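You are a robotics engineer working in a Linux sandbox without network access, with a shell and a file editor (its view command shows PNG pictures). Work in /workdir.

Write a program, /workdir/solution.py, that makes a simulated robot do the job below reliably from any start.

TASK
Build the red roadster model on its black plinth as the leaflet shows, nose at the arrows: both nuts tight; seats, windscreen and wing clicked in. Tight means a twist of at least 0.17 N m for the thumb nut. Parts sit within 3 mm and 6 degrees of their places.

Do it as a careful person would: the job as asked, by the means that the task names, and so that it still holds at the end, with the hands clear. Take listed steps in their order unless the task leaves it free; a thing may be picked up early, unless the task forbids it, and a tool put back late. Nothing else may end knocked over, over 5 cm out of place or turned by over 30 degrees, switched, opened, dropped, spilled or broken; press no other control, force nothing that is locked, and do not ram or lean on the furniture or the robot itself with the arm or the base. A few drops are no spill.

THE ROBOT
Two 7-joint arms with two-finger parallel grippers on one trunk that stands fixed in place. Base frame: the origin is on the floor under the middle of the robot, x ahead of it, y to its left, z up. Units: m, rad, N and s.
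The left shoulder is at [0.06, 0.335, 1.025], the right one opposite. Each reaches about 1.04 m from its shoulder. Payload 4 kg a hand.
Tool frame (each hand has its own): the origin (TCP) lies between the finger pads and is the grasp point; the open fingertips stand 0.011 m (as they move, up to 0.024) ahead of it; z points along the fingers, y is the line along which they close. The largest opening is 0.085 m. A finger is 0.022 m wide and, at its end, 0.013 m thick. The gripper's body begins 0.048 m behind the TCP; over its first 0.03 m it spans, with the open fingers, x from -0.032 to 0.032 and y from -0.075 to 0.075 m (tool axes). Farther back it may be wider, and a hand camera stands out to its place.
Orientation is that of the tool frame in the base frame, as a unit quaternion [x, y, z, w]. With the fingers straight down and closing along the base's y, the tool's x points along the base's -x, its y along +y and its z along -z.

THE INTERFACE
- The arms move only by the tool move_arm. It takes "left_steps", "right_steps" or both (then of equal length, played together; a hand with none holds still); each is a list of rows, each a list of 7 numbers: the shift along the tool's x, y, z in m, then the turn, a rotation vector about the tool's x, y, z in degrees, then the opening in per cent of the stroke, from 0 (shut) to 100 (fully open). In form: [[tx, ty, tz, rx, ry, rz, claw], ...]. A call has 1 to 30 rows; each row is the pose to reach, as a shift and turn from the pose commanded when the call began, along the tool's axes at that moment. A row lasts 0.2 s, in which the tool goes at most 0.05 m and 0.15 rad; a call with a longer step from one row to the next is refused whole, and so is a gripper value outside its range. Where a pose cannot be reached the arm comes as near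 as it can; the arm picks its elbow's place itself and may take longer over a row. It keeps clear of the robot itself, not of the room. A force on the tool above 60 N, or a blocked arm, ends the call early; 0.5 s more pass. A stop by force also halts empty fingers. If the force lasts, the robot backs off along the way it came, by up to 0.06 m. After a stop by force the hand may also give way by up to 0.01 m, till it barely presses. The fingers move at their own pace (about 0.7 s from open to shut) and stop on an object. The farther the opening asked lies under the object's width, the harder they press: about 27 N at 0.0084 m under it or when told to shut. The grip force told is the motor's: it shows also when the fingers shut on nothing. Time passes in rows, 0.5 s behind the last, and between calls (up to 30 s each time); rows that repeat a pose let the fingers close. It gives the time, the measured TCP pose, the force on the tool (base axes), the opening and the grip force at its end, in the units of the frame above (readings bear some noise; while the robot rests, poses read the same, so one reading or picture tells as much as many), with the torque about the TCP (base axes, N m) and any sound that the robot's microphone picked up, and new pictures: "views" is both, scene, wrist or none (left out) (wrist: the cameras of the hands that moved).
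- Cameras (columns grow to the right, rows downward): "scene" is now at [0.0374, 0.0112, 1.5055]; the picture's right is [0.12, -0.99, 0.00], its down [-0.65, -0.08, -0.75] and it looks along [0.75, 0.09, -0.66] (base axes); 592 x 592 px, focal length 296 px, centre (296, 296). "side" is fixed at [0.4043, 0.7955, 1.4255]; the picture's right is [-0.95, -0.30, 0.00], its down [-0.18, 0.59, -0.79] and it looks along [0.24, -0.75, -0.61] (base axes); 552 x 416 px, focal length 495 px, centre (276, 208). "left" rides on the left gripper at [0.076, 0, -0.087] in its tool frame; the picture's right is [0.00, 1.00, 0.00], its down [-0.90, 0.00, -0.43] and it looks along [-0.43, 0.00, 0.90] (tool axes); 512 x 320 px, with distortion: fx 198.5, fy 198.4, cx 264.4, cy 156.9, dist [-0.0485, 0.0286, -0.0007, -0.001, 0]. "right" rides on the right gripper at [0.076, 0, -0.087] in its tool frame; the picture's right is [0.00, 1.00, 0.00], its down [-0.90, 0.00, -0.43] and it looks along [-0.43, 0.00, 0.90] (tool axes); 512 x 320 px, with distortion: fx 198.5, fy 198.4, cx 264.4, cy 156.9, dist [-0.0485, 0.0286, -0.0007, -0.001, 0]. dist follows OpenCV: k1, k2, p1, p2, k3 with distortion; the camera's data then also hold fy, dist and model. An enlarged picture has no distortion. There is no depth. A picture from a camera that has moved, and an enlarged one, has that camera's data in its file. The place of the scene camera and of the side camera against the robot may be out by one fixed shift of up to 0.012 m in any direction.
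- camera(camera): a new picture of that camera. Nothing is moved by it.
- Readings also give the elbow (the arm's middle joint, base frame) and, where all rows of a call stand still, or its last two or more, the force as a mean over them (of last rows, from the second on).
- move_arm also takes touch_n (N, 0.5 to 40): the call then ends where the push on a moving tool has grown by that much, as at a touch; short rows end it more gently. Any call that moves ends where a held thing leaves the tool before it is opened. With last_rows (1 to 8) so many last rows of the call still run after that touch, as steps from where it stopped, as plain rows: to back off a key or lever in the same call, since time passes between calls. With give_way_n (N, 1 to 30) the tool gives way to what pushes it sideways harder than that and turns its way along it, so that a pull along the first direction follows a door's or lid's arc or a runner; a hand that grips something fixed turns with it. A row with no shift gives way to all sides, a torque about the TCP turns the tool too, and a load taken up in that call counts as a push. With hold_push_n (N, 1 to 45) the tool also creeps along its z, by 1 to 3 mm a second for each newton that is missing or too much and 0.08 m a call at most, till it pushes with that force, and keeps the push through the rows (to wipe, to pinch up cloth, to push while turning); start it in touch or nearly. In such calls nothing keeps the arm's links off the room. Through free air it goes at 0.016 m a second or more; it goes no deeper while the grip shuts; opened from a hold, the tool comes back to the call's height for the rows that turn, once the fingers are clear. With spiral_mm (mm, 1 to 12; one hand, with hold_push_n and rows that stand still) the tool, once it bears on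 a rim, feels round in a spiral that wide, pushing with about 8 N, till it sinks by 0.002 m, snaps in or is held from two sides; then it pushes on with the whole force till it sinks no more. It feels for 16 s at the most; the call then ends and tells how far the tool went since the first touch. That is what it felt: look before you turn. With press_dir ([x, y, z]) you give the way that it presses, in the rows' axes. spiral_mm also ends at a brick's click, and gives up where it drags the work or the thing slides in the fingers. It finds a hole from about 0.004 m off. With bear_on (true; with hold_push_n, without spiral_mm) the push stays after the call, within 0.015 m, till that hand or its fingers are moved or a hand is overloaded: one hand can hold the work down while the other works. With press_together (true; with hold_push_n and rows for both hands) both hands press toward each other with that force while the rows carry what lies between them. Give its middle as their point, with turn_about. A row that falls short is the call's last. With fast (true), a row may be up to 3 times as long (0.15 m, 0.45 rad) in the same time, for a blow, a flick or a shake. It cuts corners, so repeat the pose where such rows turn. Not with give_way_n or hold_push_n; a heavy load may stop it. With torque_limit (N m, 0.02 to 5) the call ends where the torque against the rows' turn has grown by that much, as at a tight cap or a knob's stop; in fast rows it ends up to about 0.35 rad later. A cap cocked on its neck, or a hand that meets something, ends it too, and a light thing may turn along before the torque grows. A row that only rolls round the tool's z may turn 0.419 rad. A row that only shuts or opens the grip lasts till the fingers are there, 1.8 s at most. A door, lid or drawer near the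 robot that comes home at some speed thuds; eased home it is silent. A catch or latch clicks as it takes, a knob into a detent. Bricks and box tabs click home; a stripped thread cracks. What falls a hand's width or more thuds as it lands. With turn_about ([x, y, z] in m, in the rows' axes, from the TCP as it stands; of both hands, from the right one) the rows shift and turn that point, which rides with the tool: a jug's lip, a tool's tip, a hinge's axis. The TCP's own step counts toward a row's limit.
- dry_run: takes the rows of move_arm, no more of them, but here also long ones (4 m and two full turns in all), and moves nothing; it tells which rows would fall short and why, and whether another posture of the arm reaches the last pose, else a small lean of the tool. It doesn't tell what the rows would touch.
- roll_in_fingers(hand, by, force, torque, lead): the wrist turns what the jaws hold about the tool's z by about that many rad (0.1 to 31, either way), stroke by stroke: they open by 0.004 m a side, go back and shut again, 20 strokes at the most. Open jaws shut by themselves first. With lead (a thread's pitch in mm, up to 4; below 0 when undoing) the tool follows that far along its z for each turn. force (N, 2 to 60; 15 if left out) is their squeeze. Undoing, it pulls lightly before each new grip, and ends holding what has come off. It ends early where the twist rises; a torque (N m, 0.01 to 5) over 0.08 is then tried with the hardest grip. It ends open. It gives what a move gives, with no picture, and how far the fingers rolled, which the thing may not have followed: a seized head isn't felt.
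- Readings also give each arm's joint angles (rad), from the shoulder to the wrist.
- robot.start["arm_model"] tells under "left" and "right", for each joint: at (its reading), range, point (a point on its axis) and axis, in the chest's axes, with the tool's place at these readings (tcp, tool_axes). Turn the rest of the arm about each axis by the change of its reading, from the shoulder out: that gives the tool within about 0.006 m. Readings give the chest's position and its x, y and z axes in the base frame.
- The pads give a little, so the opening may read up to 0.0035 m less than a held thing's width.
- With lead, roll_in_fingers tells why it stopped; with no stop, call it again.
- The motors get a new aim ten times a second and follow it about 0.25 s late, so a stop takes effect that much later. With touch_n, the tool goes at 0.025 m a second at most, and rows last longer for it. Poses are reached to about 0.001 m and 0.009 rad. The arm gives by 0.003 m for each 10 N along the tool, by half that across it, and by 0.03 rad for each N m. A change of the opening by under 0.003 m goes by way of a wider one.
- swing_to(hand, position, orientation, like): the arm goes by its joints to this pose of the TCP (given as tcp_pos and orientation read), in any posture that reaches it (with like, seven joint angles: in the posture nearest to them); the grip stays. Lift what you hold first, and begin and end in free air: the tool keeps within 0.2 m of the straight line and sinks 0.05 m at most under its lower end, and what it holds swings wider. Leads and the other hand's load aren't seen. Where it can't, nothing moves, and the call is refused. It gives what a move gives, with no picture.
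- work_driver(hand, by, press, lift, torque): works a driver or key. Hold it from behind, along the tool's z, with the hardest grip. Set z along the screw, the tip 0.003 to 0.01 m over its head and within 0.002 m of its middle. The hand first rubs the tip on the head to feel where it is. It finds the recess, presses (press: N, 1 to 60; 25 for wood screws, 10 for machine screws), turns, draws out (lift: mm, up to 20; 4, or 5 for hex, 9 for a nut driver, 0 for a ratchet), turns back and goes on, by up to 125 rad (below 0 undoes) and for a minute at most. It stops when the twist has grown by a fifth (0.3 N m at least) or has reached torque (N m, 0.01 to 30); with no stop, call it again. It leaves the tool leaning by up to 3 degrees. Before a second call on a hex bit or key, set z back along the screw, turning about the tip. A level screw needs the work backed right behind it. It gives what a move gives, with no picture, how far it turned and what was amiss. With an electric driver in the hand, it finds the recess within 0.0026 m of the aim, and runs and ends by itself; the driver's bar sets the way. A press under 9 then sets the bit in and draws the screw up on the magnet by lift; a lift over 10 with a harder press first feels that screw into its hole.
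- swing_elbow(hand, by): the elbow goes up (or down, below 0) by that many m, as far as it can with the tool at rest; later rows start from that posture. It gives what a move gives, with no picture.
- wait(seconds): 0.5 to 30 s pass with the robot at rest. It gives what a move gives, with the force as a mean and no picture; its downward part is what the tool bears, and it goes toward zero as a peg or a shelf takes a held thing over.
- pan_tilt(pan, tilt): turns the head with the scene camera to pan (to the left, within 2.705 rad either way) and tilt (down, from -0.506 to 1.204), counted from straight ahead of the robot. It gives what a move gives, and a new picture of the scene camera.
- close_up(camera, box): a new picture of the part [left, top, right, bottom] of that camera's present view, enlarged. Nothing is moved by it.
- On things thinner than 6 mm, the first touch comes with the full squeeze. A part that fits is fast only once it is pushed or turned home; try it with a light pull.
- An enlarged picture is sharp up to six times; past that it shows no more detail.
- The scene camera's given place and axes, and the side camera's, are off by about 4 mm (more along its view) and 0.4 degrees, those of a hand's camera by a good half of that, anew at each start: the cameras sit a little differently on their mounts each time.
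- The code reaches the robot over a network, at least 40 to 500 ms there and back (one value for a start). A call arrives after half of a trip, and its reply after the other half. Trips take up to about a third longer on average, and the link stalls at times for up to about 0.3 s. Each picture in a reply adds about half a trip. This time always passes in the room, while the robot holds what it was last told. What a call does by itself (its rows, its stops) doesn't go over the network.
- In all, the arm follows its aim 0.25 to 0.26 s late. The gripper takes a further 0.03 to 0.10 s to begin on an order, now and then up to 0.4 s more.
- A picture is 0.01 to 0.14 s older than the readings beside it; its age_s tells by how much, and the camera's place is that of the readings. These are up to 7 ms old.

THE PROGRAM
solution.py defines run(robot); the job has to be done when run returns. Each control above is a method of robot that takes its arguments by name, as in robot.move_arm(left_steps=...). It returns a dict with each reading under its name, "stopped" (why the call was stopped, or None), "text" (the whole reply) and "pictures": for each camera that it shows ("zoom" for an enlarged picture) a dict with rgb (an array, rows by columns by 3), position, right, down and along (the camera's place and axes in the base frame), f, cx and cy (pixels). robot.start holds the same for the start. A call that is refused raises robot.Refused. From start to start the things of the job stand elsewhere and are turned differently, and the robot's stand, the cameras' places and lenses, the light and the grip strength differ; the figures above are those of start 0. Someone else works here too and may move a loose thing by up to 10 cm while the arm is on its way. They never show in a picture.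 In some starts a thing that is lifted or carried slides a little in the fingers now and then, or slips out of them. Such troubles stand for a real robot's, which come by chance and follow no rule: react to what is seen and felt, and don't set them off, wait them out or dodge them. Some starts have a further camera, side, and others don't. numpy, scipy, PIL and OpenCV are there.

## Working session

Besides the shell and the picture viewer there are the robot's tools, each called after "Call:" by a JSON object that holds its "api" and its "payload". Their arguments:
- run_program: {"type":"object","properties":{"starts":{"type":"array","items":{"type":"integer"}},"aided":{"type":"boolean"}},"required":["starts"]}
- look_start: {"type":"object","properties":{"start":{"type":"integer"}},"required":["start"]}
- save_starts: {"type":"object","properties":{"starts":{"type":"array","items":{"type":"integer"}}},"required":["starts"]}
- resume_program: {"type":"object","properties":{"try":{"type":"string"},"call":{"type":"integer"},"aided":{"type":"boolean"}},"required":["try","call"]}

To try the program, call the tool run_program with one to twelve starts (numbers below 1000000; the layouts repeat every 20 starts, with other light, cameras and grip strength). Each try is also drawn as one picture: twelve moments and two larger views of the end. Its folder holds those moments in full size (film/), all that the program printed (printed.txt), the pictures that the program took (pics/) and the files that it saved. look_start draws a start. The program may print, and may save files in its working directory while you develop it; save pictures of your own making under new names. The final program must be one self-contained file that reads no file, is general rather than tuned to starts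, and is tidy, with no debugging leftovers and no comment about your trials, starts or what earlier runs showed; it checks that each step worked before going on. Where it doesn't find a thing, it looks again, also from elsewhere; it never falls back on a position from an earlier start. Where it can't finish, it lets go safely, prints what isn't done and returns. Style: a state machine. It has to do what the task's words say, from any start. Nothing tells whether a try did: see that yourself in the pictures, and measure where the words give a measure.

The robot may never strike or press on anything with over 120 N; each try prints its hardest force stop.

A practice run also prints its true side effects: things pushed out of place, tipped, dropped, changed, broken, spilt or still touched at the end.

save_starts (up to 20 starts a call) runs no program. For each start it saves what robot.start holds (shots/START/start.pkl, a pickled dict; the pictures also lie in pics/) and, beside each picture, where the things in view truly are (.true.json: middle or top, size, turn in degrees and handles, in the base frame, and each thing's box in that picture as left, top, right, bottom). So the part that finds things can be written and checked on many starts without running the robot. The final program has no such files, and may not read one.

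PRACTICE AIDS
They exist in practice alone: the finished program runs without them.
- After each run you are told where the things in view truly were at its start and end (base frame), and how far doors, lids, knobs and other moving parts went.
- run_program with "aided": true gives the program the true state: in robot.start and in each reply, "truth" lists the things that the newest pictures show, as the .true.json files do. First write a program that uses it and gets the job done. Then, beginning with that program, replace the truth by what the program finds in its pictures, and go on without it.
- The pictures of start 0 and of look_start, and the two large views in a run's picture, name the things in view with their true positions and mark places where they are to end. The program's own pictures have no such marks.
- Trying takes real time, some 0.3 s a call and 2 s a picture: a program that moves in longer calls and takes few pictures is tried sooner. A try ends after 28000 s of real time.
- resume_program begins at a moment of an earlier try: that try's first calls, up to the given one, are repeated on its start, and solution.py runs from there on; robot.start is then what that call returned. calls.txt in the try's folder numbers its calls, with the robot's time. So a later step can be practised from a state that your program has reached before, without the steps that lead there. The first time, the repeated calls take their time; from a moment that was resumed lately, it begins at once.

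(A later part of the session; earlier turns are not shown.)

```bash
cd /workdir; cat src/g_work.py; cat src/f_search.py
```

```text
# ---------------------------------------------------------------------------------------------
# The workplace
# ---------------------------------------------------------------------------------------------

LOOKS_RIGHT = 0.5


@dataclass(eq=False)
class Grasp:
    """A way for an arm to take a part; `hold` is then the part's pose in the tool frame.

    `likeness` turns the part, as it is known, into the one of its like poses that this counts
    from. `margin` is the room left round the hand, and a shallow grasp must feel for the floor.
    """
    arm: Arm
    grip: Grip
    hold: np.ndarray
    cost: float = 0.0
    cant: float = 0.0
    margin: float = 0.3
    shallow: bool = False
    likeness: np.ndarray = field(default_factory=shift)

    @property
    def entry(self):
        """The tool's pose on the part as the fingers close."""
        pivot = shift(z=fingertip(self.grip.width) - 12)
        return self.likeness @ inverse(self.hold) @ pivot @ turn(x=self.cant) @ inverse(pivot)

    @property
    def opening(self):
        return min(self.grip.width + self.grip.play * (1 + abs(self.cant) / 22), FULLY_OPEN)


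def cheapest(grasps):
    return sorted(grasps, key=lambda grasp: grasp.cost)


class Workplace:
    """What is known of the things on the board, and of the room that they leave."""

    def __init__(self, robot):
        self.link = Link(robot)
        self.arms, self.head = [Arm(self.link, name) for name in ("left", "right")], Head(self.link)
        self.plinth, self.parts = roadster()
        self.stands, self.outline = {}, None

    @property
    def board(self):
        """The height of the board."""
        return (self.plinth.pose @ inverse(self.plinth.kind.rest))[2, 3]

    def other(self, arm):
        return self.arms[arm is self.arms[0]]

    def things(self, *but):
        """The shapes and poses of all known things, but for some parts or kinds' stands."""
        known = [(part.shape, part.pose) for part in (self.plinth, *self.parts)
                 if part.known and part not in but]
        return known + [(kind.stand, pose) for kind, pose in self.stands.items() if kind not in but]

    def ceiling(self):
        """The height of the highest thing that no hand holds."""
        held = [part for part in self.parts if part.base in self.arms]
        return max(carry(pose, shape.hull)[:, 2].max() for shape, pose in self.things(*held))

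    def spots(self):
        """Points all over the board, and how much room there is round each."""
        corner, sides = self.outline[0], self.outline[[1, 3]] - self.outline[0]
        runs = np.array(list(itertools.product(np.linspace(0.02, 0.98, 45), repeat=2)))
        spots = corner + runs @ sides
        inward = ((0.5 - abs(runs - 0.5)) * np.linalg.norm(sides, axis=1)).min(axis=1)
        gaps = [shape.gap(carry(inverse(pose), spots + 10 * UP)) for shape, pose in self.things()]
        return spots, np.min([inward, *gaps], axis=0)

    def floor(self, part):
        """The height of the board, or of the table where a part has fallen on that."""
        beside = cv2.pointPolygonTest(self.outline[:, :2].astype(np.float32), part.centre[:2], True)
        return carry(part.pose, part.shape.hull)[:, 2].min() if beside < -15 else self.board

    def room(self, tool, opening, things, floor=None):
        """How far a hand at some pose is from the floor and from some things."""
        least = np.inf
        for shape, margin in ((fingers_shape(round(opening)), 0), (palm_shape(), 4)):
            gaps = [clearance(shape, tool, *thing) for thing in things]
            gaps.append(carry(tool, shape.hull)[:, 2].min() - (floor or self.board))
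            least = min(least, min(gaps) - margin)
        return least

    def way_free(self, tool, opening, things, floor=None, margin=0.3):
        """Whether a hand can come to a pose along its fingers."""
        return all(self.room(tool @ shift(z=-back), opening, things, floor) > margin + back / 15
                   for back in (0, 4, 8, 14, 22, 32))

    def stand_off(self, arm, tool):
        """The nearest pose behind a tool's from which the open hand can look on."""
        poses = [tool @ shift(z=-back) for back in (55, 70, 85, 100)]
        things = self.things() + self.other(arm).hand()
        return next((pose for pose in poses if self.room(pose, FULLY_OPEN, things) > 3), poses[-1])

    def travel(self, arm, goal):
        """Goes up, across above everything, and down to a goal."""
        load = [carry(part.offset, part.shape.hull) for part in self.parts if part.base is arm]
        points = np.vstack([fingers_shape(round(arm.opening)).hull, palm_shape().hull, *load])
        hanging = min((points @ pose[2, :3]).min() for pose in arm.path([goal], 40))
        level = self.ceiling() + 18 - hanging
        above = [shift(z=max(level - pose[2, 3], 0)) @ pose for pose in (arm.order, goal)]
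        arm.move(*above, goal, pace=25 if load else 40, rest=2)

    def park(self, arm):
        """Takes an arm to the side, out of the way of the other and of the head's view."""
        goal = tool_pose(arm.shoulder + (400, arm.side * 130, 0), (0, 0, 0), -arm.side * 80)
        if apart(arm.pose, goal)[0] > 20:
            arm.move(shift(z=max(goal[2, 3] - 75 - arm.pose[2, 3], 0)) @ arm.order, goal)

    def let_go(self, arm):
        """Opens a hand a little, draws it back along its fingers, and then opens it wide."""
        arm.load = 0.0
        arm.set_fingers(max(arm.opening + 5.5, arm.aim))
        clear = self.stand_off(arm, arm.order)
        if arm.move(arm.order @ shift(z=-35), pace=5, touch_n=8):
            raise Setback("the fingers catch on something")
        arm.move(clear)
        arm.set_fingers(FULLY_OPEN)

    def put_down(self, part):
        """Sets what a hand holds down where the board is barest."""
        arm, (spots, room) = part.base, self.spots()
        self.park(self.other(arm))
        low = np.vstack([carry(part.pose, part.shape.hull),
                         *(carry(pose, shape.hull) for shape, pose in arm.hand())])[:, 2].min()
        goals = (shift(*(spot - (*part.centre[:2], low))) @ arm.order
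                 for spot in spots[np.argsort(abs(spots[:, 1] - arm.shoulder[1]) / 12 - room)])
        goal = next(filter(arm.reaches, goals), None)
        if goal is None:
            raise Setback("there is nowhere to put it down")
        self.travel(arm, shift(z=60) @ goal)
        arm.move(shift(z=-5) @ goal, pace=4, touch_n=4)
        part.forget()
        self.let_go(arm)


class Planner:
    """Finds grasps for which there is room, both where a part lies and at its seat."""

    def __init__(self, work):
        self.work = work

    def fitting_grasps(self, part):
        """The ways to hold a part in which an arm reaches its seat, with room or without."""
        rolls = (0,) if part.thread else (0, 5, 10, 15, 20, 26, 35, 45, 55)
        for (rank, grip), roll, flip, likeness, arm in itertools.product(
                enumerate(part.kind.grips), {*rolls, *(-roll for roll in rolls)}, (0, 180),
                part.kind.likenesses, self.work.arms):
            raised = -11 * np.sin(np.radians(abs(roll))) * grip.tool(0, 0)[:3, 2]
            tool = likeness @ shift(*raised) @ grip.tool(roll, flip)
            if arm.reaches(part.target @ tool):
                cost = 0.3 * rank + abs(roll) / 25 + 2 * arm.strain(part.target @ tool)
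                yield Grasp(arm, grip, inverse(tool), cost)

    def spare_grasps(self, part):
        """The ways to pick up a part, however it lies, with room or without."""
        floor = self.work.floor(part)
        for grip, roll, flip, likeness in itertools.product(
                part.kind.spares + part.kind.grips, range(0, 360, 15), (0, 180),
                part.kind.likenesses):
            lean = np.linalg.norm(attitude(part.pose @ likeness @ grip.tool(roll, flip))[0])
            for deeper, arm in itertools.product((8, 4, 1, -1.5) * int(lean < 50), self.work.arms):
                tool = likeness @ grip.tool(roll, flip, deeper)
                gap = self.work.room(part.pose @ tool, grip.width, [], floor)
                if (deeper > 3 or gap < 3.5) and arm.reaches(part.pose @ tool):
                    cost = lean / 30 - deeper / 8 + arm.strain(part.pose @ tool)
                    yield Grasp(arm, grip, inverse(tool), cost, shallow=deeper < 3)

    def can_pick(self, part, grasp, allowance=0.0):
        work, tool, floor = self.work, part.pose @ grasp.entry, self.work.floor(part)
        margin = grasp.margin - allowance
        return (work.room(tool, grasp.grip.width, work.things(part), floor) > margin - 0.3
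                and work.way_free(tool, grasp.opening, work.things(), floor, margin))

    def can_seat(self, part, grasp, margin=0.3):
        tool = part.target @ inverse(grasp.hold)
        return grasp.arm.reaches(tool) and self.work.way_free(
            tool, grasp.grip.width + 6, self.work.things(part), margin=margin)

    def can_meet(self, part, first, second, margin=1.5):
        """Whether the second hand can come to a part and the first go, without their touching."""
        aloft = shift(z=self.work.board + 1000)
        giver, taker = aloft @ inverse(first.hold), aloft @ second.entry
        for tool, opening, still, width in ((taker, second.opening, giver, first.grip.width),
                                            (giver, first.grip.width + 6, taker, second.grip.width)):
            hand = [(fingers_shape(round(width)), still), (palm_shape(), still)]
            if not self.work.way_free(tool, opening, hand, margin=margin):
                return False
        return self.work.way_free(taker, second.opening, [(part.shape, aloft)], margin=margin - 1.5)

    def best_grasp(self, part):
        """One hand is best; two are better than one that must brush past something."""
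        return (self.direct_grasp(part, 0.3) or self.direct_grasp(part, -0.7)
                or self.first_of_two(part) or self.direct_grasp(part, -2.0))

    def direct_grasp(self, part, margin):
        """The easiest grasp by which one hand takes a part from where it lies to its seat."""
        choices = []
        for grasp, likeness in itertools.product(self.fitting_grasps(part), part.kind.likenesses):
            arm, grip = grasp.arm, grasp.grip
            turned = part.kind.turns == 2 and (part.pose @ likeness)[:3, 0] @ part.target[:3, 0] < 0
            for cant in {*grip.cants, *(-cant for cant in grip.cants)}:
                choice = replace(grasp, cant=cant, likeness=likeness, margin=margin)
                pick = part.pose @ choice.entry
                if pick[2, 2] < -0.45 and arm.reaches(pick):
                    choice.cost += (abs(cant) / 5 + 3 * turned + arm.strain(pick)
                                    + abs(pick[1, 3] - arm.shoulder[1]) / 1000)
                    narrow = replace(choice, grip=replace(grip, play=5.0), cost=choice.cost + 2)
                    choices += [choice, narrow] if grip.play > 6 else [choice]
        return next((grasp for grasp in cheapest(choices)
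                     if self.can_pick(part, grasp) and self.can_seat(part, grasp)), None)

    def relay(self, part, firsts):
        """Of some grasps, the first that the other hand can relieve; how, and at what pose."""
        seconds = [replace(grasp, likeness=likeness)
                   for grasp in cheapest(self.fitting_grasps(part)) if self.can_seat(part, grasp)
                   for likeness in part.kind.likenesses]
        for first in itertools.islice(firsts, 60):
            for second in seconds:
                if second.arm is not first.arm and self.can_meet(part, first, second):
                    meeting = self.meeting(first, second)
                    if meeting is not None:
                        return first, second, meeting
        return None

    def first_of_two(self, part):
        """A grasp that picks a part up for the other hand to take it over."""
        firsts = (grasp for grasp in cheapest(self.spare_grasps(part)) if self.can_pick(part, grasp))
        relay = self.relay(part, firsts)
        return relay and relay[0]

    def meeting(self, first, second):
        """The pose of a part at which two hands, each from its own side, hold it most easily."""
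        work, choices = self.work, []
        tools = {first.arm: inverse(first.hold), second.arm: second.entry}
        left, right = (carry(tools[arm], (0, 0, -WRIST_TO_TCP)) for arm in work.arms)
        level = turn(*bend(left - right, Y)) @ shift(*-second.entry[:3, 3])
        ahead = np.mean([arm.shoulder for arm in work.arms], axis=0) + (560, 0, 0)
        for aside, swing, roll in itertools.product((170, -170, 0), (0, 30, -30), range(0, 360, 15)):
            spot = shift(ahead[0], ahead[1] + aside, work.ceiling() + 110)
            pose = spot @ turn(z=swing) @ turn(y=roll) @ level
            hands = [(arm, pose @ tool) for arm, tool in tools.items()]
            if all(tool[2, 2] < 0.1 and arm.reaches(tool) for arm, tool in hands):
                choices.append((sum(arm.strain(tool) + tool[2, 2] for arm, tool in hands), pose))
        return min(choices, key=lambda choice: choice[0])[1] if choices else None


# ---------------------------------------------------------------------------------------------
# Finding things
# ---------------------------------------------------------------------------------------------

# Each colour, lit and shaded, against the board's wood: logs of lightness, red/green, blue/green.
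TINTS = np.array([(WOOD, 0.05, 0, 0), (WOOD, -0.3, 0.02, -0.03), (GREY, 0.05, -0.13, 0.26),
                  (GREY, -0.25, -0.08, 0.2), (DARK, -0.75, -0.13, 0.27), (DARK, -1.2, 0, 0.1),
                  (RED, -0.75, 1.25, 0.2), (RED, -1, 0.7, 0), (RED, -0.3, 0.5, 0.25),
                  (ORANGE, -0.3, 0.28, -0.24), (ORANGE, -0.9, 0.3, -0.3),
                  (BROWN, -0.2, 0.11, -0.07), (BROWN, -0.9, 0.18, -0.08)])
PITCH = 3.0


def colours(view, bare):
    """The colour of each pixel, judged against bare spots of the board, or else the grey table."""
    logs = np.log(cv2.GaussianBlur(view.rgb.astype(np.float32), (0, 0), 1.0) + 6)
    tints = logs @ np.float32([[0.1, 1, 0], [0.1, -1, -1], [0.1, 0, 1]])
    uv = view.project(bare)
    samples = (TINTS[:, 1:] * (0.3, 1, 1)).astype(np.float32)
    if view.shows(uv).sum() > 10:
        tints -= np.median(sample(tints, uv[view.shows(uv)]), axis=0)
    else:
        tints -= np.median(tints, axis=(0, 1)) - samples[TINTS[:, 0] == GREY][0]
    misses = [((tints - tint) ** 2).sum(axis=2) for tint in samples]
    return TINTS[:, 0].astype(np.uint8)[np.argmin(misses, axis=0)]


def grown(mask, pixels):
    disc = cv2.getStructuringElement(cv2.MORPH_ELLIPSE, (2 * int(abs(pixels) + 0.5) + 1,) * 2)
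    return (cv2.dilate if pixels > 0 else cv2.erode)(mask.astype(np.uint8), disc) > 0


def blots(mask):
    """The outlines of the patches of a mask, largest first."""
    found = cv2.findContours(mask.astype(np.uint8), cv2.RETR_EXTERNAL, cv2.CHAIN_APPROX_SIMPLE)[0]
    return [contour[:, 0] for contour in sorted(found, key=cv2.contourArea, reverse=True)]


def dark_slabs(view, length, width):
    """The poses of all level dark rectangles in a view, if they have a given size."""
    light, eye = view.rgb.mean(axis=2), view.pose[:3, 3]
    for share in (0.5, 0.4, 0.62, 0.3, 0.75):
        thin = 0.012 * view.f
        for blot in blots(grown(grown(light < share * np.median(light), -thin), thin))[:8]:
            rim = view.on_level(blot, eye[2] - 1000)[:, :2].astype(np.float32)
            middle, sides, angle = cv2.minAreaRect(rim)
            scale = length / max(*sides, 1)
            if (0.4 < scale < 1.3 and 0.9 < scale * min(sides) / width < 1.2
                    and cv2.contourArea(rim) > 0.8 * np.prod(sides)):
                top = eye + scale * np.r_[middle - eye[:2], -1000]
                yield shift(*top) @ turn(z=angle + 90 * (sides[1] > sides[0]))


def unexplained(view, shape, scale):
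    """Where a view has the colours of a shape, and no known thing accounts for them."""
    expected = np.full(view.colours.shape, WOOD, np.uint8)
    solids = [(carry(pose, solid.points), solid.colour)
              for thing, pose in view.screens for solid in thing.solids]
    for points, colour in sorted(solids, key=lambda solid: solid[0][:, 2].max()):
        rim = cv2.convexHull(view.project(points).clip(-9999, 9999).astype(np.int32))
        cv2.fillConvexPoly(expected, rim, colour)
    own = {solid.colour for solid in shape.solids} - {CHROME} or {GREY, DARK}
    return np.any([(view.colours == colour) & ~grown(np.isin(expected, (colour, CHROME)), 4 * scale)
                   for colour in own], axis=0)


def attitudes(shape, downs, turns=1):
    """The turns that bring one of a shape's directions down, with any heading."""
    count = int(np.ceil(np.pi * shape.size.max() / (1.3 * PITCH) / turns))
    tilts = [turn(*bend(down + (1e-4, 0, 0), -UP)) for down in np.array(downs, float)]
    return [turn(z=360 * k / count / turns) @ tilt for tilt in tilts for k in range(count)]


def stable_sides(shape):
    """The directions that point down when a shape lies freely on a level."""
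    planes = ConvexHull(shape.hull).equations
    normals, heights = planes[:, :3], -planes @ np.r_[shape.core.mean(axis=0), 1]
    lowest = np.where(normals @ normals.T > 0.85, heights, np.inf).argmin(axis=1)
    return normals[lowest == np.arange(len(normals))]


def all_sides(count=300):
    z = np.linspace(-1, 1, count)
    around = np.arange(count) * np.pi * (3 - np.sqrt(5))
    return np.c_[np.sqrt(1 - z * z) * np.cos(around), np.sqrt(1 - z * z) * np.sin(around), z]


def crowded(shape, pose, view, error):
    """Whether a shape would take up the room of a thing known in a view."""
    return any(overlap(shape, pose, *thing, error) for thing in view.screens)


def scan(shape, views, turns, low, high, count):
    """The likeliest poses of a shape whose middle and underside lie between two corners.

    Space is carved by the shape's colours in all views. The poses whose core keeps to what is
    left are then rated by their edges.
    """
    rim = np.linalg.norm(shape.size) * np.array([0.5, 0.5, 0]) + 3 * PITCH
    axes = [np.arange(a, b, PITCH) for a, b in zip(low - rim, high + rim + (0, 0, 2 * rim[0]))]
    axes[2] = axes[2][:45]
    space = np.stack(np.meshgrid(*axes, indexing="ij", copy=False), axis=-1, dtype=np.float32)
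    hint = np.zeros(space.shape[:3], np.float32)
    for view in views:
        scale = view.f / np.linalg.norm(view.pose[:3, 3] - (low + high) / 2)
        chart = grown(unexplained(view, shape, scale), 2 * scale) + 0.5
        chart = np.minimum(chart * grown(view.colours != WOOD, 2 * scale), 1).astype(np.float32)
        hint += (sample(chart - 0.5, view.project(space))[..., 0] + 0.5) / len(views)
    inside = np.all((space[..., :2] >= low[:2]) & (space[..., :2] <= high[:2]), axis=-1)
    spots = np.flatnonzero(inside & maximum_filter(hint > 0.7, 5))
    space, strides = space.reshape(-1, 3), np.array(hint.strides) // hint.itemsize
    anchor, groups = shape.core[np.linalg.norm(shape.core - shape.centre, axis=1).argmin()], []
    for pose in turns:
        pose = pose @ shift(*-anchor)
        under = carry(pose, shape.hull)[:, 2].min()
        heights = space[spots, 2] + under
        left = spots[(heights >= low[2] - PITCH / 2) & (heights < high[2] + PITCH / 2)]
        total = np.zeros(len(left), np.float32)
        for k, offset in enumerate(np.rint(carry(pose, shape.core) / PITCH).astype(int) @ strides):
            total = total + hint.take(left + offset, mode="clip")
            keep = total >= 0.8 * k - 0.6
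            left, total = left[keep], total[keep]
            if not len(left):
                break
        places = space[left].astype(float)
        places[:, 2] = np.clip(places[:, 2] + under, low[2], high[2]) - under
        patches = (places[:, :2] // 100) @ (1, 100)
        for own in (patches == patch for patch in np.unique(patches)):
            groups.append((total[own] / len(shape.core), pose, places[own]))
    found, ratings = [], []
    for shares, pose, places in sorted(groups, key=lambda group: -group[0].max())[:900]:
        poses = np.tile(pose, (len(places), 1, 1))
        poses[:, :3, 3] += places
        middle, rating = poses[shares.argmax()], np.zeros(len(poses))
        for view in views:
            edges = view.edges(shape, middle, 150)
            if len(edges.index) >= 10:
                rating += view.rate(edges, middle, poses, PITCH) / (edges.weight.sum() + 5)
        best = np.argsort(-rating * shares)[:10]
        found.append(poses[best])
        ratings.append((rating * shares)[best])
    best = distinct(np.vstack(found), np.concatenate(ratings), shape, 5 * count, 8) if found else []
    return itertools.islice((pose for pose in best if not crowded(shape, pose, views[0], 6)), count)


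def board_outline(view, plinth):
    """The corners of the board, which is the wood that shows round the plinth."""
    level = plinth.pose @ inverse(plinth.kind.rest)
    ring = carry(level, (plinth.shape.skin * (1.08, 1.2, 0))[plinth.shape.skin[:, 2] < 0])
    wood = grown(grown(colours(view, ring) == WOOD, -3), 3)
    patches = cv2.connectedComponents(wood.astype(np.uint8))[1]
    touched = np.bincount(patches[view.cells(np.eye(4)[None], ring)].ravel()) > len(ring) / 20
    rim = view.on_level(np.vstack(blots(wood & np.isin(patches, np.flatnonzero(touched)))), level[2, 3])
    corners = cv2.boxPoints(cv2.minAreaRect(rim[:, :2].astype(np.float32)))
    return np.c_[corners, np.full(4, level[2, 3])]


def find_upright(kinds, view, low, high):
    """Fits of some kinds of parts as they may stand on the board, the most telling first."""
    fits = []
    for kind in kinds:
        shape = kind.laid_out
        for pose in scan(shape, [view], attitudes(shape, [-UP], kind.turns), low, high, 6):
            fit = fit_near(shape, [view], pose, (4, 4, 0.1, 0.05, 0.05, 4), pose, 3.5)
            if fit.worth > 0.5:
                fits.append((kind, fit))
    return sorted(fits, key=lambda found: -(found[1].score - 0.45) * found[1].count)


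def find_anyhow(kind, views, low, high):
    """The best fit of a kind of part that may stand, lie on a side or lean on something."""
    shape, best = kind.shape, Body(kind.shape, np.eye(4))
    for downs in ([-UP], stable_sides(shape), all_sides()):
        for pose in scan(shape, views, attitudes(shape, downs), low, high, 10):
            for reach in (5.0, 2.0):
                fit = fit_near(shape, views, pose, (4, 4, 4, 6, 6, 6), pose @ shift(*shape.centre), reach)
                pose = fit.pose
            if (fit.worth > 1.03 * best.worth and carry(pose, shape.hull)[:, 2].min() > low[2] - 3
                    and not crowded(shape, pose, views[0], 3)):
                best = fit
        if best.worth > 0.7:
            break
    return best
```

```bash
cd /workdir; cat src/h_eyes.py
```

```text
# ---------------------------------------------------------------------------------------------
# Looking
# ---------------------------------------------------------------------------------------------

def overhead_vantages(arm, point):
    """Poses from which an arm's camera looks steeply down on a point."""
    for twist, tilt in itertools.product(range(-120, 121, 20), range(-40, 41, 10)):
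        yaw = heading(point - arm.shoulder) + twist
        yield arm.vantage(point, yaw, tilt, 250, yaw)


def side_vantages(arm, point):
    """Poses from which an arm's camera looks across at a point, from that arm's side."""
    for swing, tilt, distance in itertools.product(range(-60, 61, 15), (62, 48), (310, 345, 380)):
        bearing = arm.side * 90 + swing
        tools = [arm.vantage(point, bearing, tilt, distance, bearing + way * skew, -way * 0.65)
                 for way in (1, -1) for skew in (90, 60)]
        yield from sorted(filter(arm.reaches, tools), key=arm.strain)[:1]


def mean_score(bodies):
    return sum(body.score * body.count for body in bodies) / (sum(body.count for body in bodies) + 1)


class Surveyor:
    """Takes the cameras where they see well, and keeps what is known of the things up to date."""

    def __init__(self, work):
        self.work = work

    def view(self, camera, points, detail):
        """A view of some points that knows what may stand in its way."""
        view = camera.look(points, detail)
        view.screens = self.work.things()
        for arm in self.work.arms:
            view.screens += arm.hand()[:1 if arm.camera is camera else 2]
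        return view

    def look(self, camera, part, margin, *also):
        """A view of where a part is expected, and also of some other poses of it."""
        corners = [carry(pose, part.shape.around(margin)) for pose in (part.pose, *also)]
        return self.view(camera, np.vstack(corners), 2.6 if part.shape.size.max() < 200 else 1.9)

    def look_over(self, camera, low, high, detail):
        """A view of the space between two corners, with its colours sorted out."""
        view = self.view(camera, list(itertools.product(*zip(low, high))), detail)
        spots, room = self.work.spots()
        view.colours = colours(view, spots[room > 12])
        return view

    def find_plinth(self):
        """Turns the head about until it sees the plinth; the arrows tell where the nose goes."""
        plinth, head = self.work.plinth, self.work.head
        for tilt, pan in itertools.product((45, 25), (0, 40, -40)):
            for guess in dark_slabs(head.turn_to(pan, tilt), *plinth.shape.size[:2]):
                views, fits = [head.camera.look(carry(guess, plinth.shape.around(30)), 1.7)], []
                for pose in (guess, guess @ turn(z=180)):
                    for reach in (10, 4, 2):
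                        fit = fit_near(plinth.shape, views, pose, (9, 9, 9, 0, 0, 2), pose, reach)
                        pose = fit.pose
                    fits.append(fit)
                best = max(fits, key=lambda fit: fit.worth)
                if best.worth > LOOKS_RIGHT:
                    return plinth.put(best.pose)
        raise Setback("the plinth is nowhere to be seen")

    def calibrate_hands(self):
        """Looks at the plinth from several sides with each hand, to learn how its camera sits."""
        work, plinth, views = self.work, self.work.plinth, []
        mounts, fit = [arm.camera.mount for arm in work.arms], Body(plinth.shape, plinth.pose)
        for arm in work.arms:
            work.park(work.other(arm))
            ends = sorted(carry(plinth.pose, [(80, 0, 0), (-80, 0, 0)]),
                          key=lambda end: np.linalg.norm(end - arm.shoulder))
            for end, twist, tilt in ((0, -100, 32), (1, -30, -15), (0, 40, 8), (1, 110, 32)):
                yaw = heading(ends[end] - arm.shoulder) + arm.side * twist
                poses = (arm.vantage(ends[end], yaw, less, 255, yaw) for less in range(tilt, -60, -4))
                pose = next(filter(arm.reaches, poses), None)
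                if pose is None:
                    continue
                work.travel(arm, pose)
                corners = carry(plinth.pose, plinth.shape.around(12 if views else 30))
                views.append(self.view(arm.camera, corners, 1.7))
                if len(views) == 1:
                    fit = fit_around(plinth.shape, views, plinth.pose, (5, 5, 5, 0, 0, 2),
                                     plinth.pose, (26, 26, 16, 0, 0, 2))
                else:
                    slack = Slack(10, 10, 10, 0, 0, 2)
                    fit = Body(plinth.shape, plinth.pose, (slack, plinth.pose))
                    for reach in (7, 2):
                        align([fit], views, [slack, *mounts], reach)
                plinth.put(fit.pose)
        if fit.worth < LOOKS_RIGHT:
            raise Setback("the hands' cameras don't make out the plinth")

    def calibrate_head(self):
        """Sets the head's camera by the plinth as the hands saw it, and finds the board."""
        work, plinth, camera = self.work, self.work.plinth, self.work.head.camera
        view = self.look(camera, plinth, 30)
        found = fit_around(plinth.shape, [view], plinth.pose, (9, 9, 9, 0, 0, 1), plinth.pose,
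                           (26, 26, 0, 0, 0, 0))
        camera.mount.x = as_step(inverse(view.start) @ plinth.pose @ inverse(found.pose) @ view.pose)
        for reach in (4, 2):
            align([Body(plinth.shape, plinth.pose)], [view], [camera.mount], reach)
        surroundings = carry(plinth.pose, plinth.shape.around((400, 400, 0)))
        work.outline = board_outline(camera.look(surroundings, 0.8), plinth)

    def take_stock(self):
        """Checks with the head that the loose parts lie as known, and looks for the missing."""
        work = self.work
        for arm in work.arms:
            work.park(arm)
        low, high = work.outline.min(axis=0), work.outline.max(axis=0)
        view = self.look_over(work.head.camera, low - (30, 30, 0), high + (30, 30, 60), 1.6)
        for part in work.parts:
            if part.known and not part.fitted:
                fit = self.measure_lying(part, [view], 3)
                if fit.count > 60 and fit.score < (0.3 if part.kind.stand else LOOKS_RIGHT):
                    part.forget()
        while True:
            missing = [part for part in work.parts if not part.known]
            kinds = dict.fromkeys(part.kind for part in missing)
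            view.screens = work.things(*kinds)
            for kind, fit in find_upright(kinds, view, low, high):
                part = next((part for part in missing if part.kind is kind and not part.known), None)
                if part and not crowded(fit.shape, fit.pose, view, 3):
                    part.put(fit.pose @ kind.rest)
                    if kind.stand:
                        work.stands.setdefault(kind, fit.pose)
                    view.screens.append((fit.shape, fit.pose))
            if not any(part.known for part in missing):
                return

    def likely_places(self, part):
        """Where a missing part may lie: as the head finds it, as last seen, or at an odd blot."""
        work = self.work
        self.take_stock()
        places = [part.centre] if part.known else []
        places += [] if part.last_seen is None else [part.last_seen]
        part.forget()
        yield from places
        for arm in work.arms:
            work.park(arm)
        low, high = work.outline.min(axis=0) - (60, 400, 0), work.outline.max(axis=0) + (40, 400, 0)
        view = self.look_over(work.head.camera, low, high, 1.0)
        shape = part.shape if part.kind in work.stands else part.kind.laid_out
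        odd = grown(unexplained(view, shape, 1.0), 4).astype(np.uint8)
        _, _, sizes, middles = cv2.connectedComponentsWithStats(odd)
        shares = sizes[:, 2:4].max(axis=1) / part.shape.size.max()
        odd = view.on_level(middles[(shares > 0.5) & (shares < 2.2)], work.board + 10)
        odd = odd[np.all((odd >= low)[:, :2] & (odd <= high)[:, :2], axis=1)]
        origin = places[-1] if places else work.plinth.centre
        yield from odd[np.argsort(np.linalg.norm(odd - origin, axis=1))[:5]]

    def look_for(self, part, place):
        """Looks round a place from two sides, and tells whether the part is there."""
        work, views, eye = self.work, [], None
        point = np.r_[place[:2], work.board + 20]
        arm = min(work.arms, key=lambda arm: np.linalg.norm(point - arm.shoulder))
        low, high = point - (70, 70, 30), point + (70, 70, 70)
        rim = np.array([0.5, 0.5, 0]) * part.shape.size.max()
        work.park(work.other(arm))
        while len(views) < 2 and self.step_aside(arm, point, eye):
            views.append(self.look_over(arm.camera, low - rim, high + rim, 2.2))
            eye = arm.camera.pose[:3, 3]
        if not views:
            return False
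        fit = self.measure_seated(part, views, part.target)
        if fit.worth < 0.65:
            fit = max(fit, find_anyhow(part.kind, views, low, high), key=lambda fit: fit.worth)
        if fit.worth > LOOKS_RIGHT:
            part.put(part.kind.righted(fit.pose))
            part.seen = fit.seen
        return part.known

    def step_aside(self, arm, point, eye):
        """Takes a camera to where it sees a point well apart from another eye, if there is room."""
        def gain(place):
            spread = 0 if eye is None else np.linalg.norm(bend(place - point, eye - point))
            hidden = any(shape.hides(carry(inverse(at), [point]), carry(inverse(at), place))
                         for shape, at in self.work.things())
            return min(spread / 45, 1) - hidden - np.linalg.norm(bend(place - point, UP)) / 200

        return self.take_best(arm, overhead_vantages(arm, point), gain)

    def witness(self, arm, part, pose, eye, *vantages):
        """Takes a camera to where it adds most to what another eye tells of a part at a pose."""
        screens = self.work.things(part) + self.work.other(arm).hand()
        point = carry(pose, part.shape.centre)
        known = part.shape.information(pose, eye, screens[:-1]) + 0.2 * np.eye(6)

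        def gain(place):
            return np.linalg.slogdet(known + part.shape.information(pose, place, screens))[1] / 2

        return self.take_best(arm, [tool for some in vantages for tool in some(arm, point)], gain)

    def take_best(self, arm, tools, gain):
        """Goes to that pose, of those clear of everything, where the camera's place gains most."""
        work, choices = self.work, []
        points = np.vstack([fingers_shape(FULLY_OPEN).hull, palm_shape().skin])
        for tool in filter(arm.reaches, tools):
            hand = carry(tool, points)
            gaps = (shape.gap(carry(inverse(at), hand)).min() for shape, at in work.other(arm).hand())
            if hand[:, 2].min() > work.board + 75 and all(gap > 65 for gap in gaps):
                choices.append((arm.strain(tool) / 2 - gain((tool @ arm.camera.eye)[:3, 3]), tool))
        for _, tool in sorted(choices, key=lambda choice: choice[0]):
            if work.room(tool, FULLY_OPEN, work.things()) > 5:
                work.travel(arm, tool)
                return True
        return False

    def measure_lying(self, part, views, leeway, swing=0):
        """Fits a part within some mm of where it is expected, or swung round from there."""
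        pivot = shift(*part.centre) @ turn(z=heading(part.pose[:3, 0]))
        pose = pivot @ turn(z=swing) @ inverse(pivot) @ part.pose
        yaw = 0 if part.thread else min(np.degrees(2 * leeway / part.shape.size.max()), 20)
        lean = 6 if part.kind.stand else 0
        return fit_around(part.shape, views, pose, (3, 3, 0.4, 0.4, 0.4 + lean / 2, yaw), pivot,
                          (leeway, leeway, 0, 0, lean, yaw))

    def locate(self, part, views):
        """Measures a part where it lies, and those of its neighbours that show as well."""
        swings = (0, 180) if part.kind.turns == 1 else (0,)
        fit = max((self.measure_lying(part, views, 12, swing) for swing in swings),
                  key=lambda fit: fit.worth)
        if fit.worth < LOOKS_RIGHT:
            part.forget()
            raise Setback("it isn't where it was")
        part.put(fit.pose)
        for other in self.work.parts:
            if other.known and other.base is None and other is not part:
                pivot = shift(*other.centre)
                fit = fit_near(other.shape, views, other.pose, (1, 1, 0.1, 0, 0, 0.5), pivot)
                if fit.count > 150 and fit.score > 0.65:
                    other.put(fit.pose)

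    def measure_held(self, part, views):
        """Fits a part that may have slid or turned in the fingers."""
        arm = part.base
        pivot = arm.pose @ shift(z=fingertip(arm.opening) - 8)
        fit = fit_around(part.shape, views, part.pose, (3, 0.5, 3, 0.8, 4, 0.8), pivot,
                         (15, 0, 15, 0, 14, 0))
        if fit.worth < LOOKS_RIGHT - 0.05:
            raise Setback("it can't be made out in the fingers")
        return fit

    def measure_seated(self, part, views, pose):
        """Fits a part that should rest on the car in about some pose."""
        return fit_around(part.shape, views, pose, (2, 2, 3, 2, 2, 2),
                          pose @ shift(*part.shape.centre), (3, 3, 8, 0, 0, 0))

    def measure_car(self, part, views, fit):
        """Fits the car and, against it, a part that is on its way there."""
        plinth = self.work.plinth
        bodies = self.fit_car(views, part, fit)
        if mean_score(bodies.values()) < 0.4:
            shifted = fit_around(plinth.shape, views, plinth.pose, (3, 3, 0.3, 0, 0, 1),
                                 plinth.pose, (25, 25, 0, 0, 0, 4))
            if shifted.worth > LOOKS_RIGHT:
                plinth.put(shifted.pose)
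            bodies = self.fit_car(views, part, fit)
        if mean_score(bodies.values()) < 0.3:
            raise Setback("the car isn't where it was")
        for each, body in bodies.items():
            each.put(body.pose, each.host)
        part.put(fit.pose, part.base)
        part.seen = fit.seen
        return bodies

    def fit_car(self, views, part=None, *fits):
        """Fits the plinth and all that is on it but for some part, along with some other fits."""
        bodies, slacks = {}, [slack for fit in fits for slack, _ in fit.joints]
        for each in (self.work.plinth, *self.work.parts):
            if each.host is None:
                slack, start, joints = Slack(1, 1, 0.3, 0.03, 0.03, 0.3), each.pose, []
            elif each.fitted and each is not part and each.host in bodies:
                slack = Slack(0.3, 0.3, 0.3, 0.15, 0.15, 0.3)
                start, joints = bodies[each.host].start @ each.seat, bodies[each.host].joints
            else:
                continue
            bodies[each] = Body(each.shape, start, (slack, start), *joints)
            slacks.append(slack)
        for view in views:
            slacks.append(Slack(0.35, 0.35, 0.35, 0, 0, 0))
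            view.joints.append((slacks[-1], shift()))
        align([*fits, *bodies.values()], views, slacks, 2.0)
        return bodies

    def look_round_car(self):
        """Looks at the whole car with each hand in turn, and names the parts that aren't there."""
        work, views, eye = self.work, [], None
        corners = carry(work.plinth.pose @ shift(z=25), work.plinth.shape.around((0, 0, 30)))
        for arm in work.arms:
            work.park(work.other(arm))
            if self.step_aside(arm, work.plinth.centre + 100 * UP, eye):
                views.append(self.view(arm.camera, corners, 2.2))
                eye = arm.camera.pose[:3, 3]
        return [part for part, body in self.fit_car(views).items()
                if part.host and body.count > 100 and body.score < 0.2]
```

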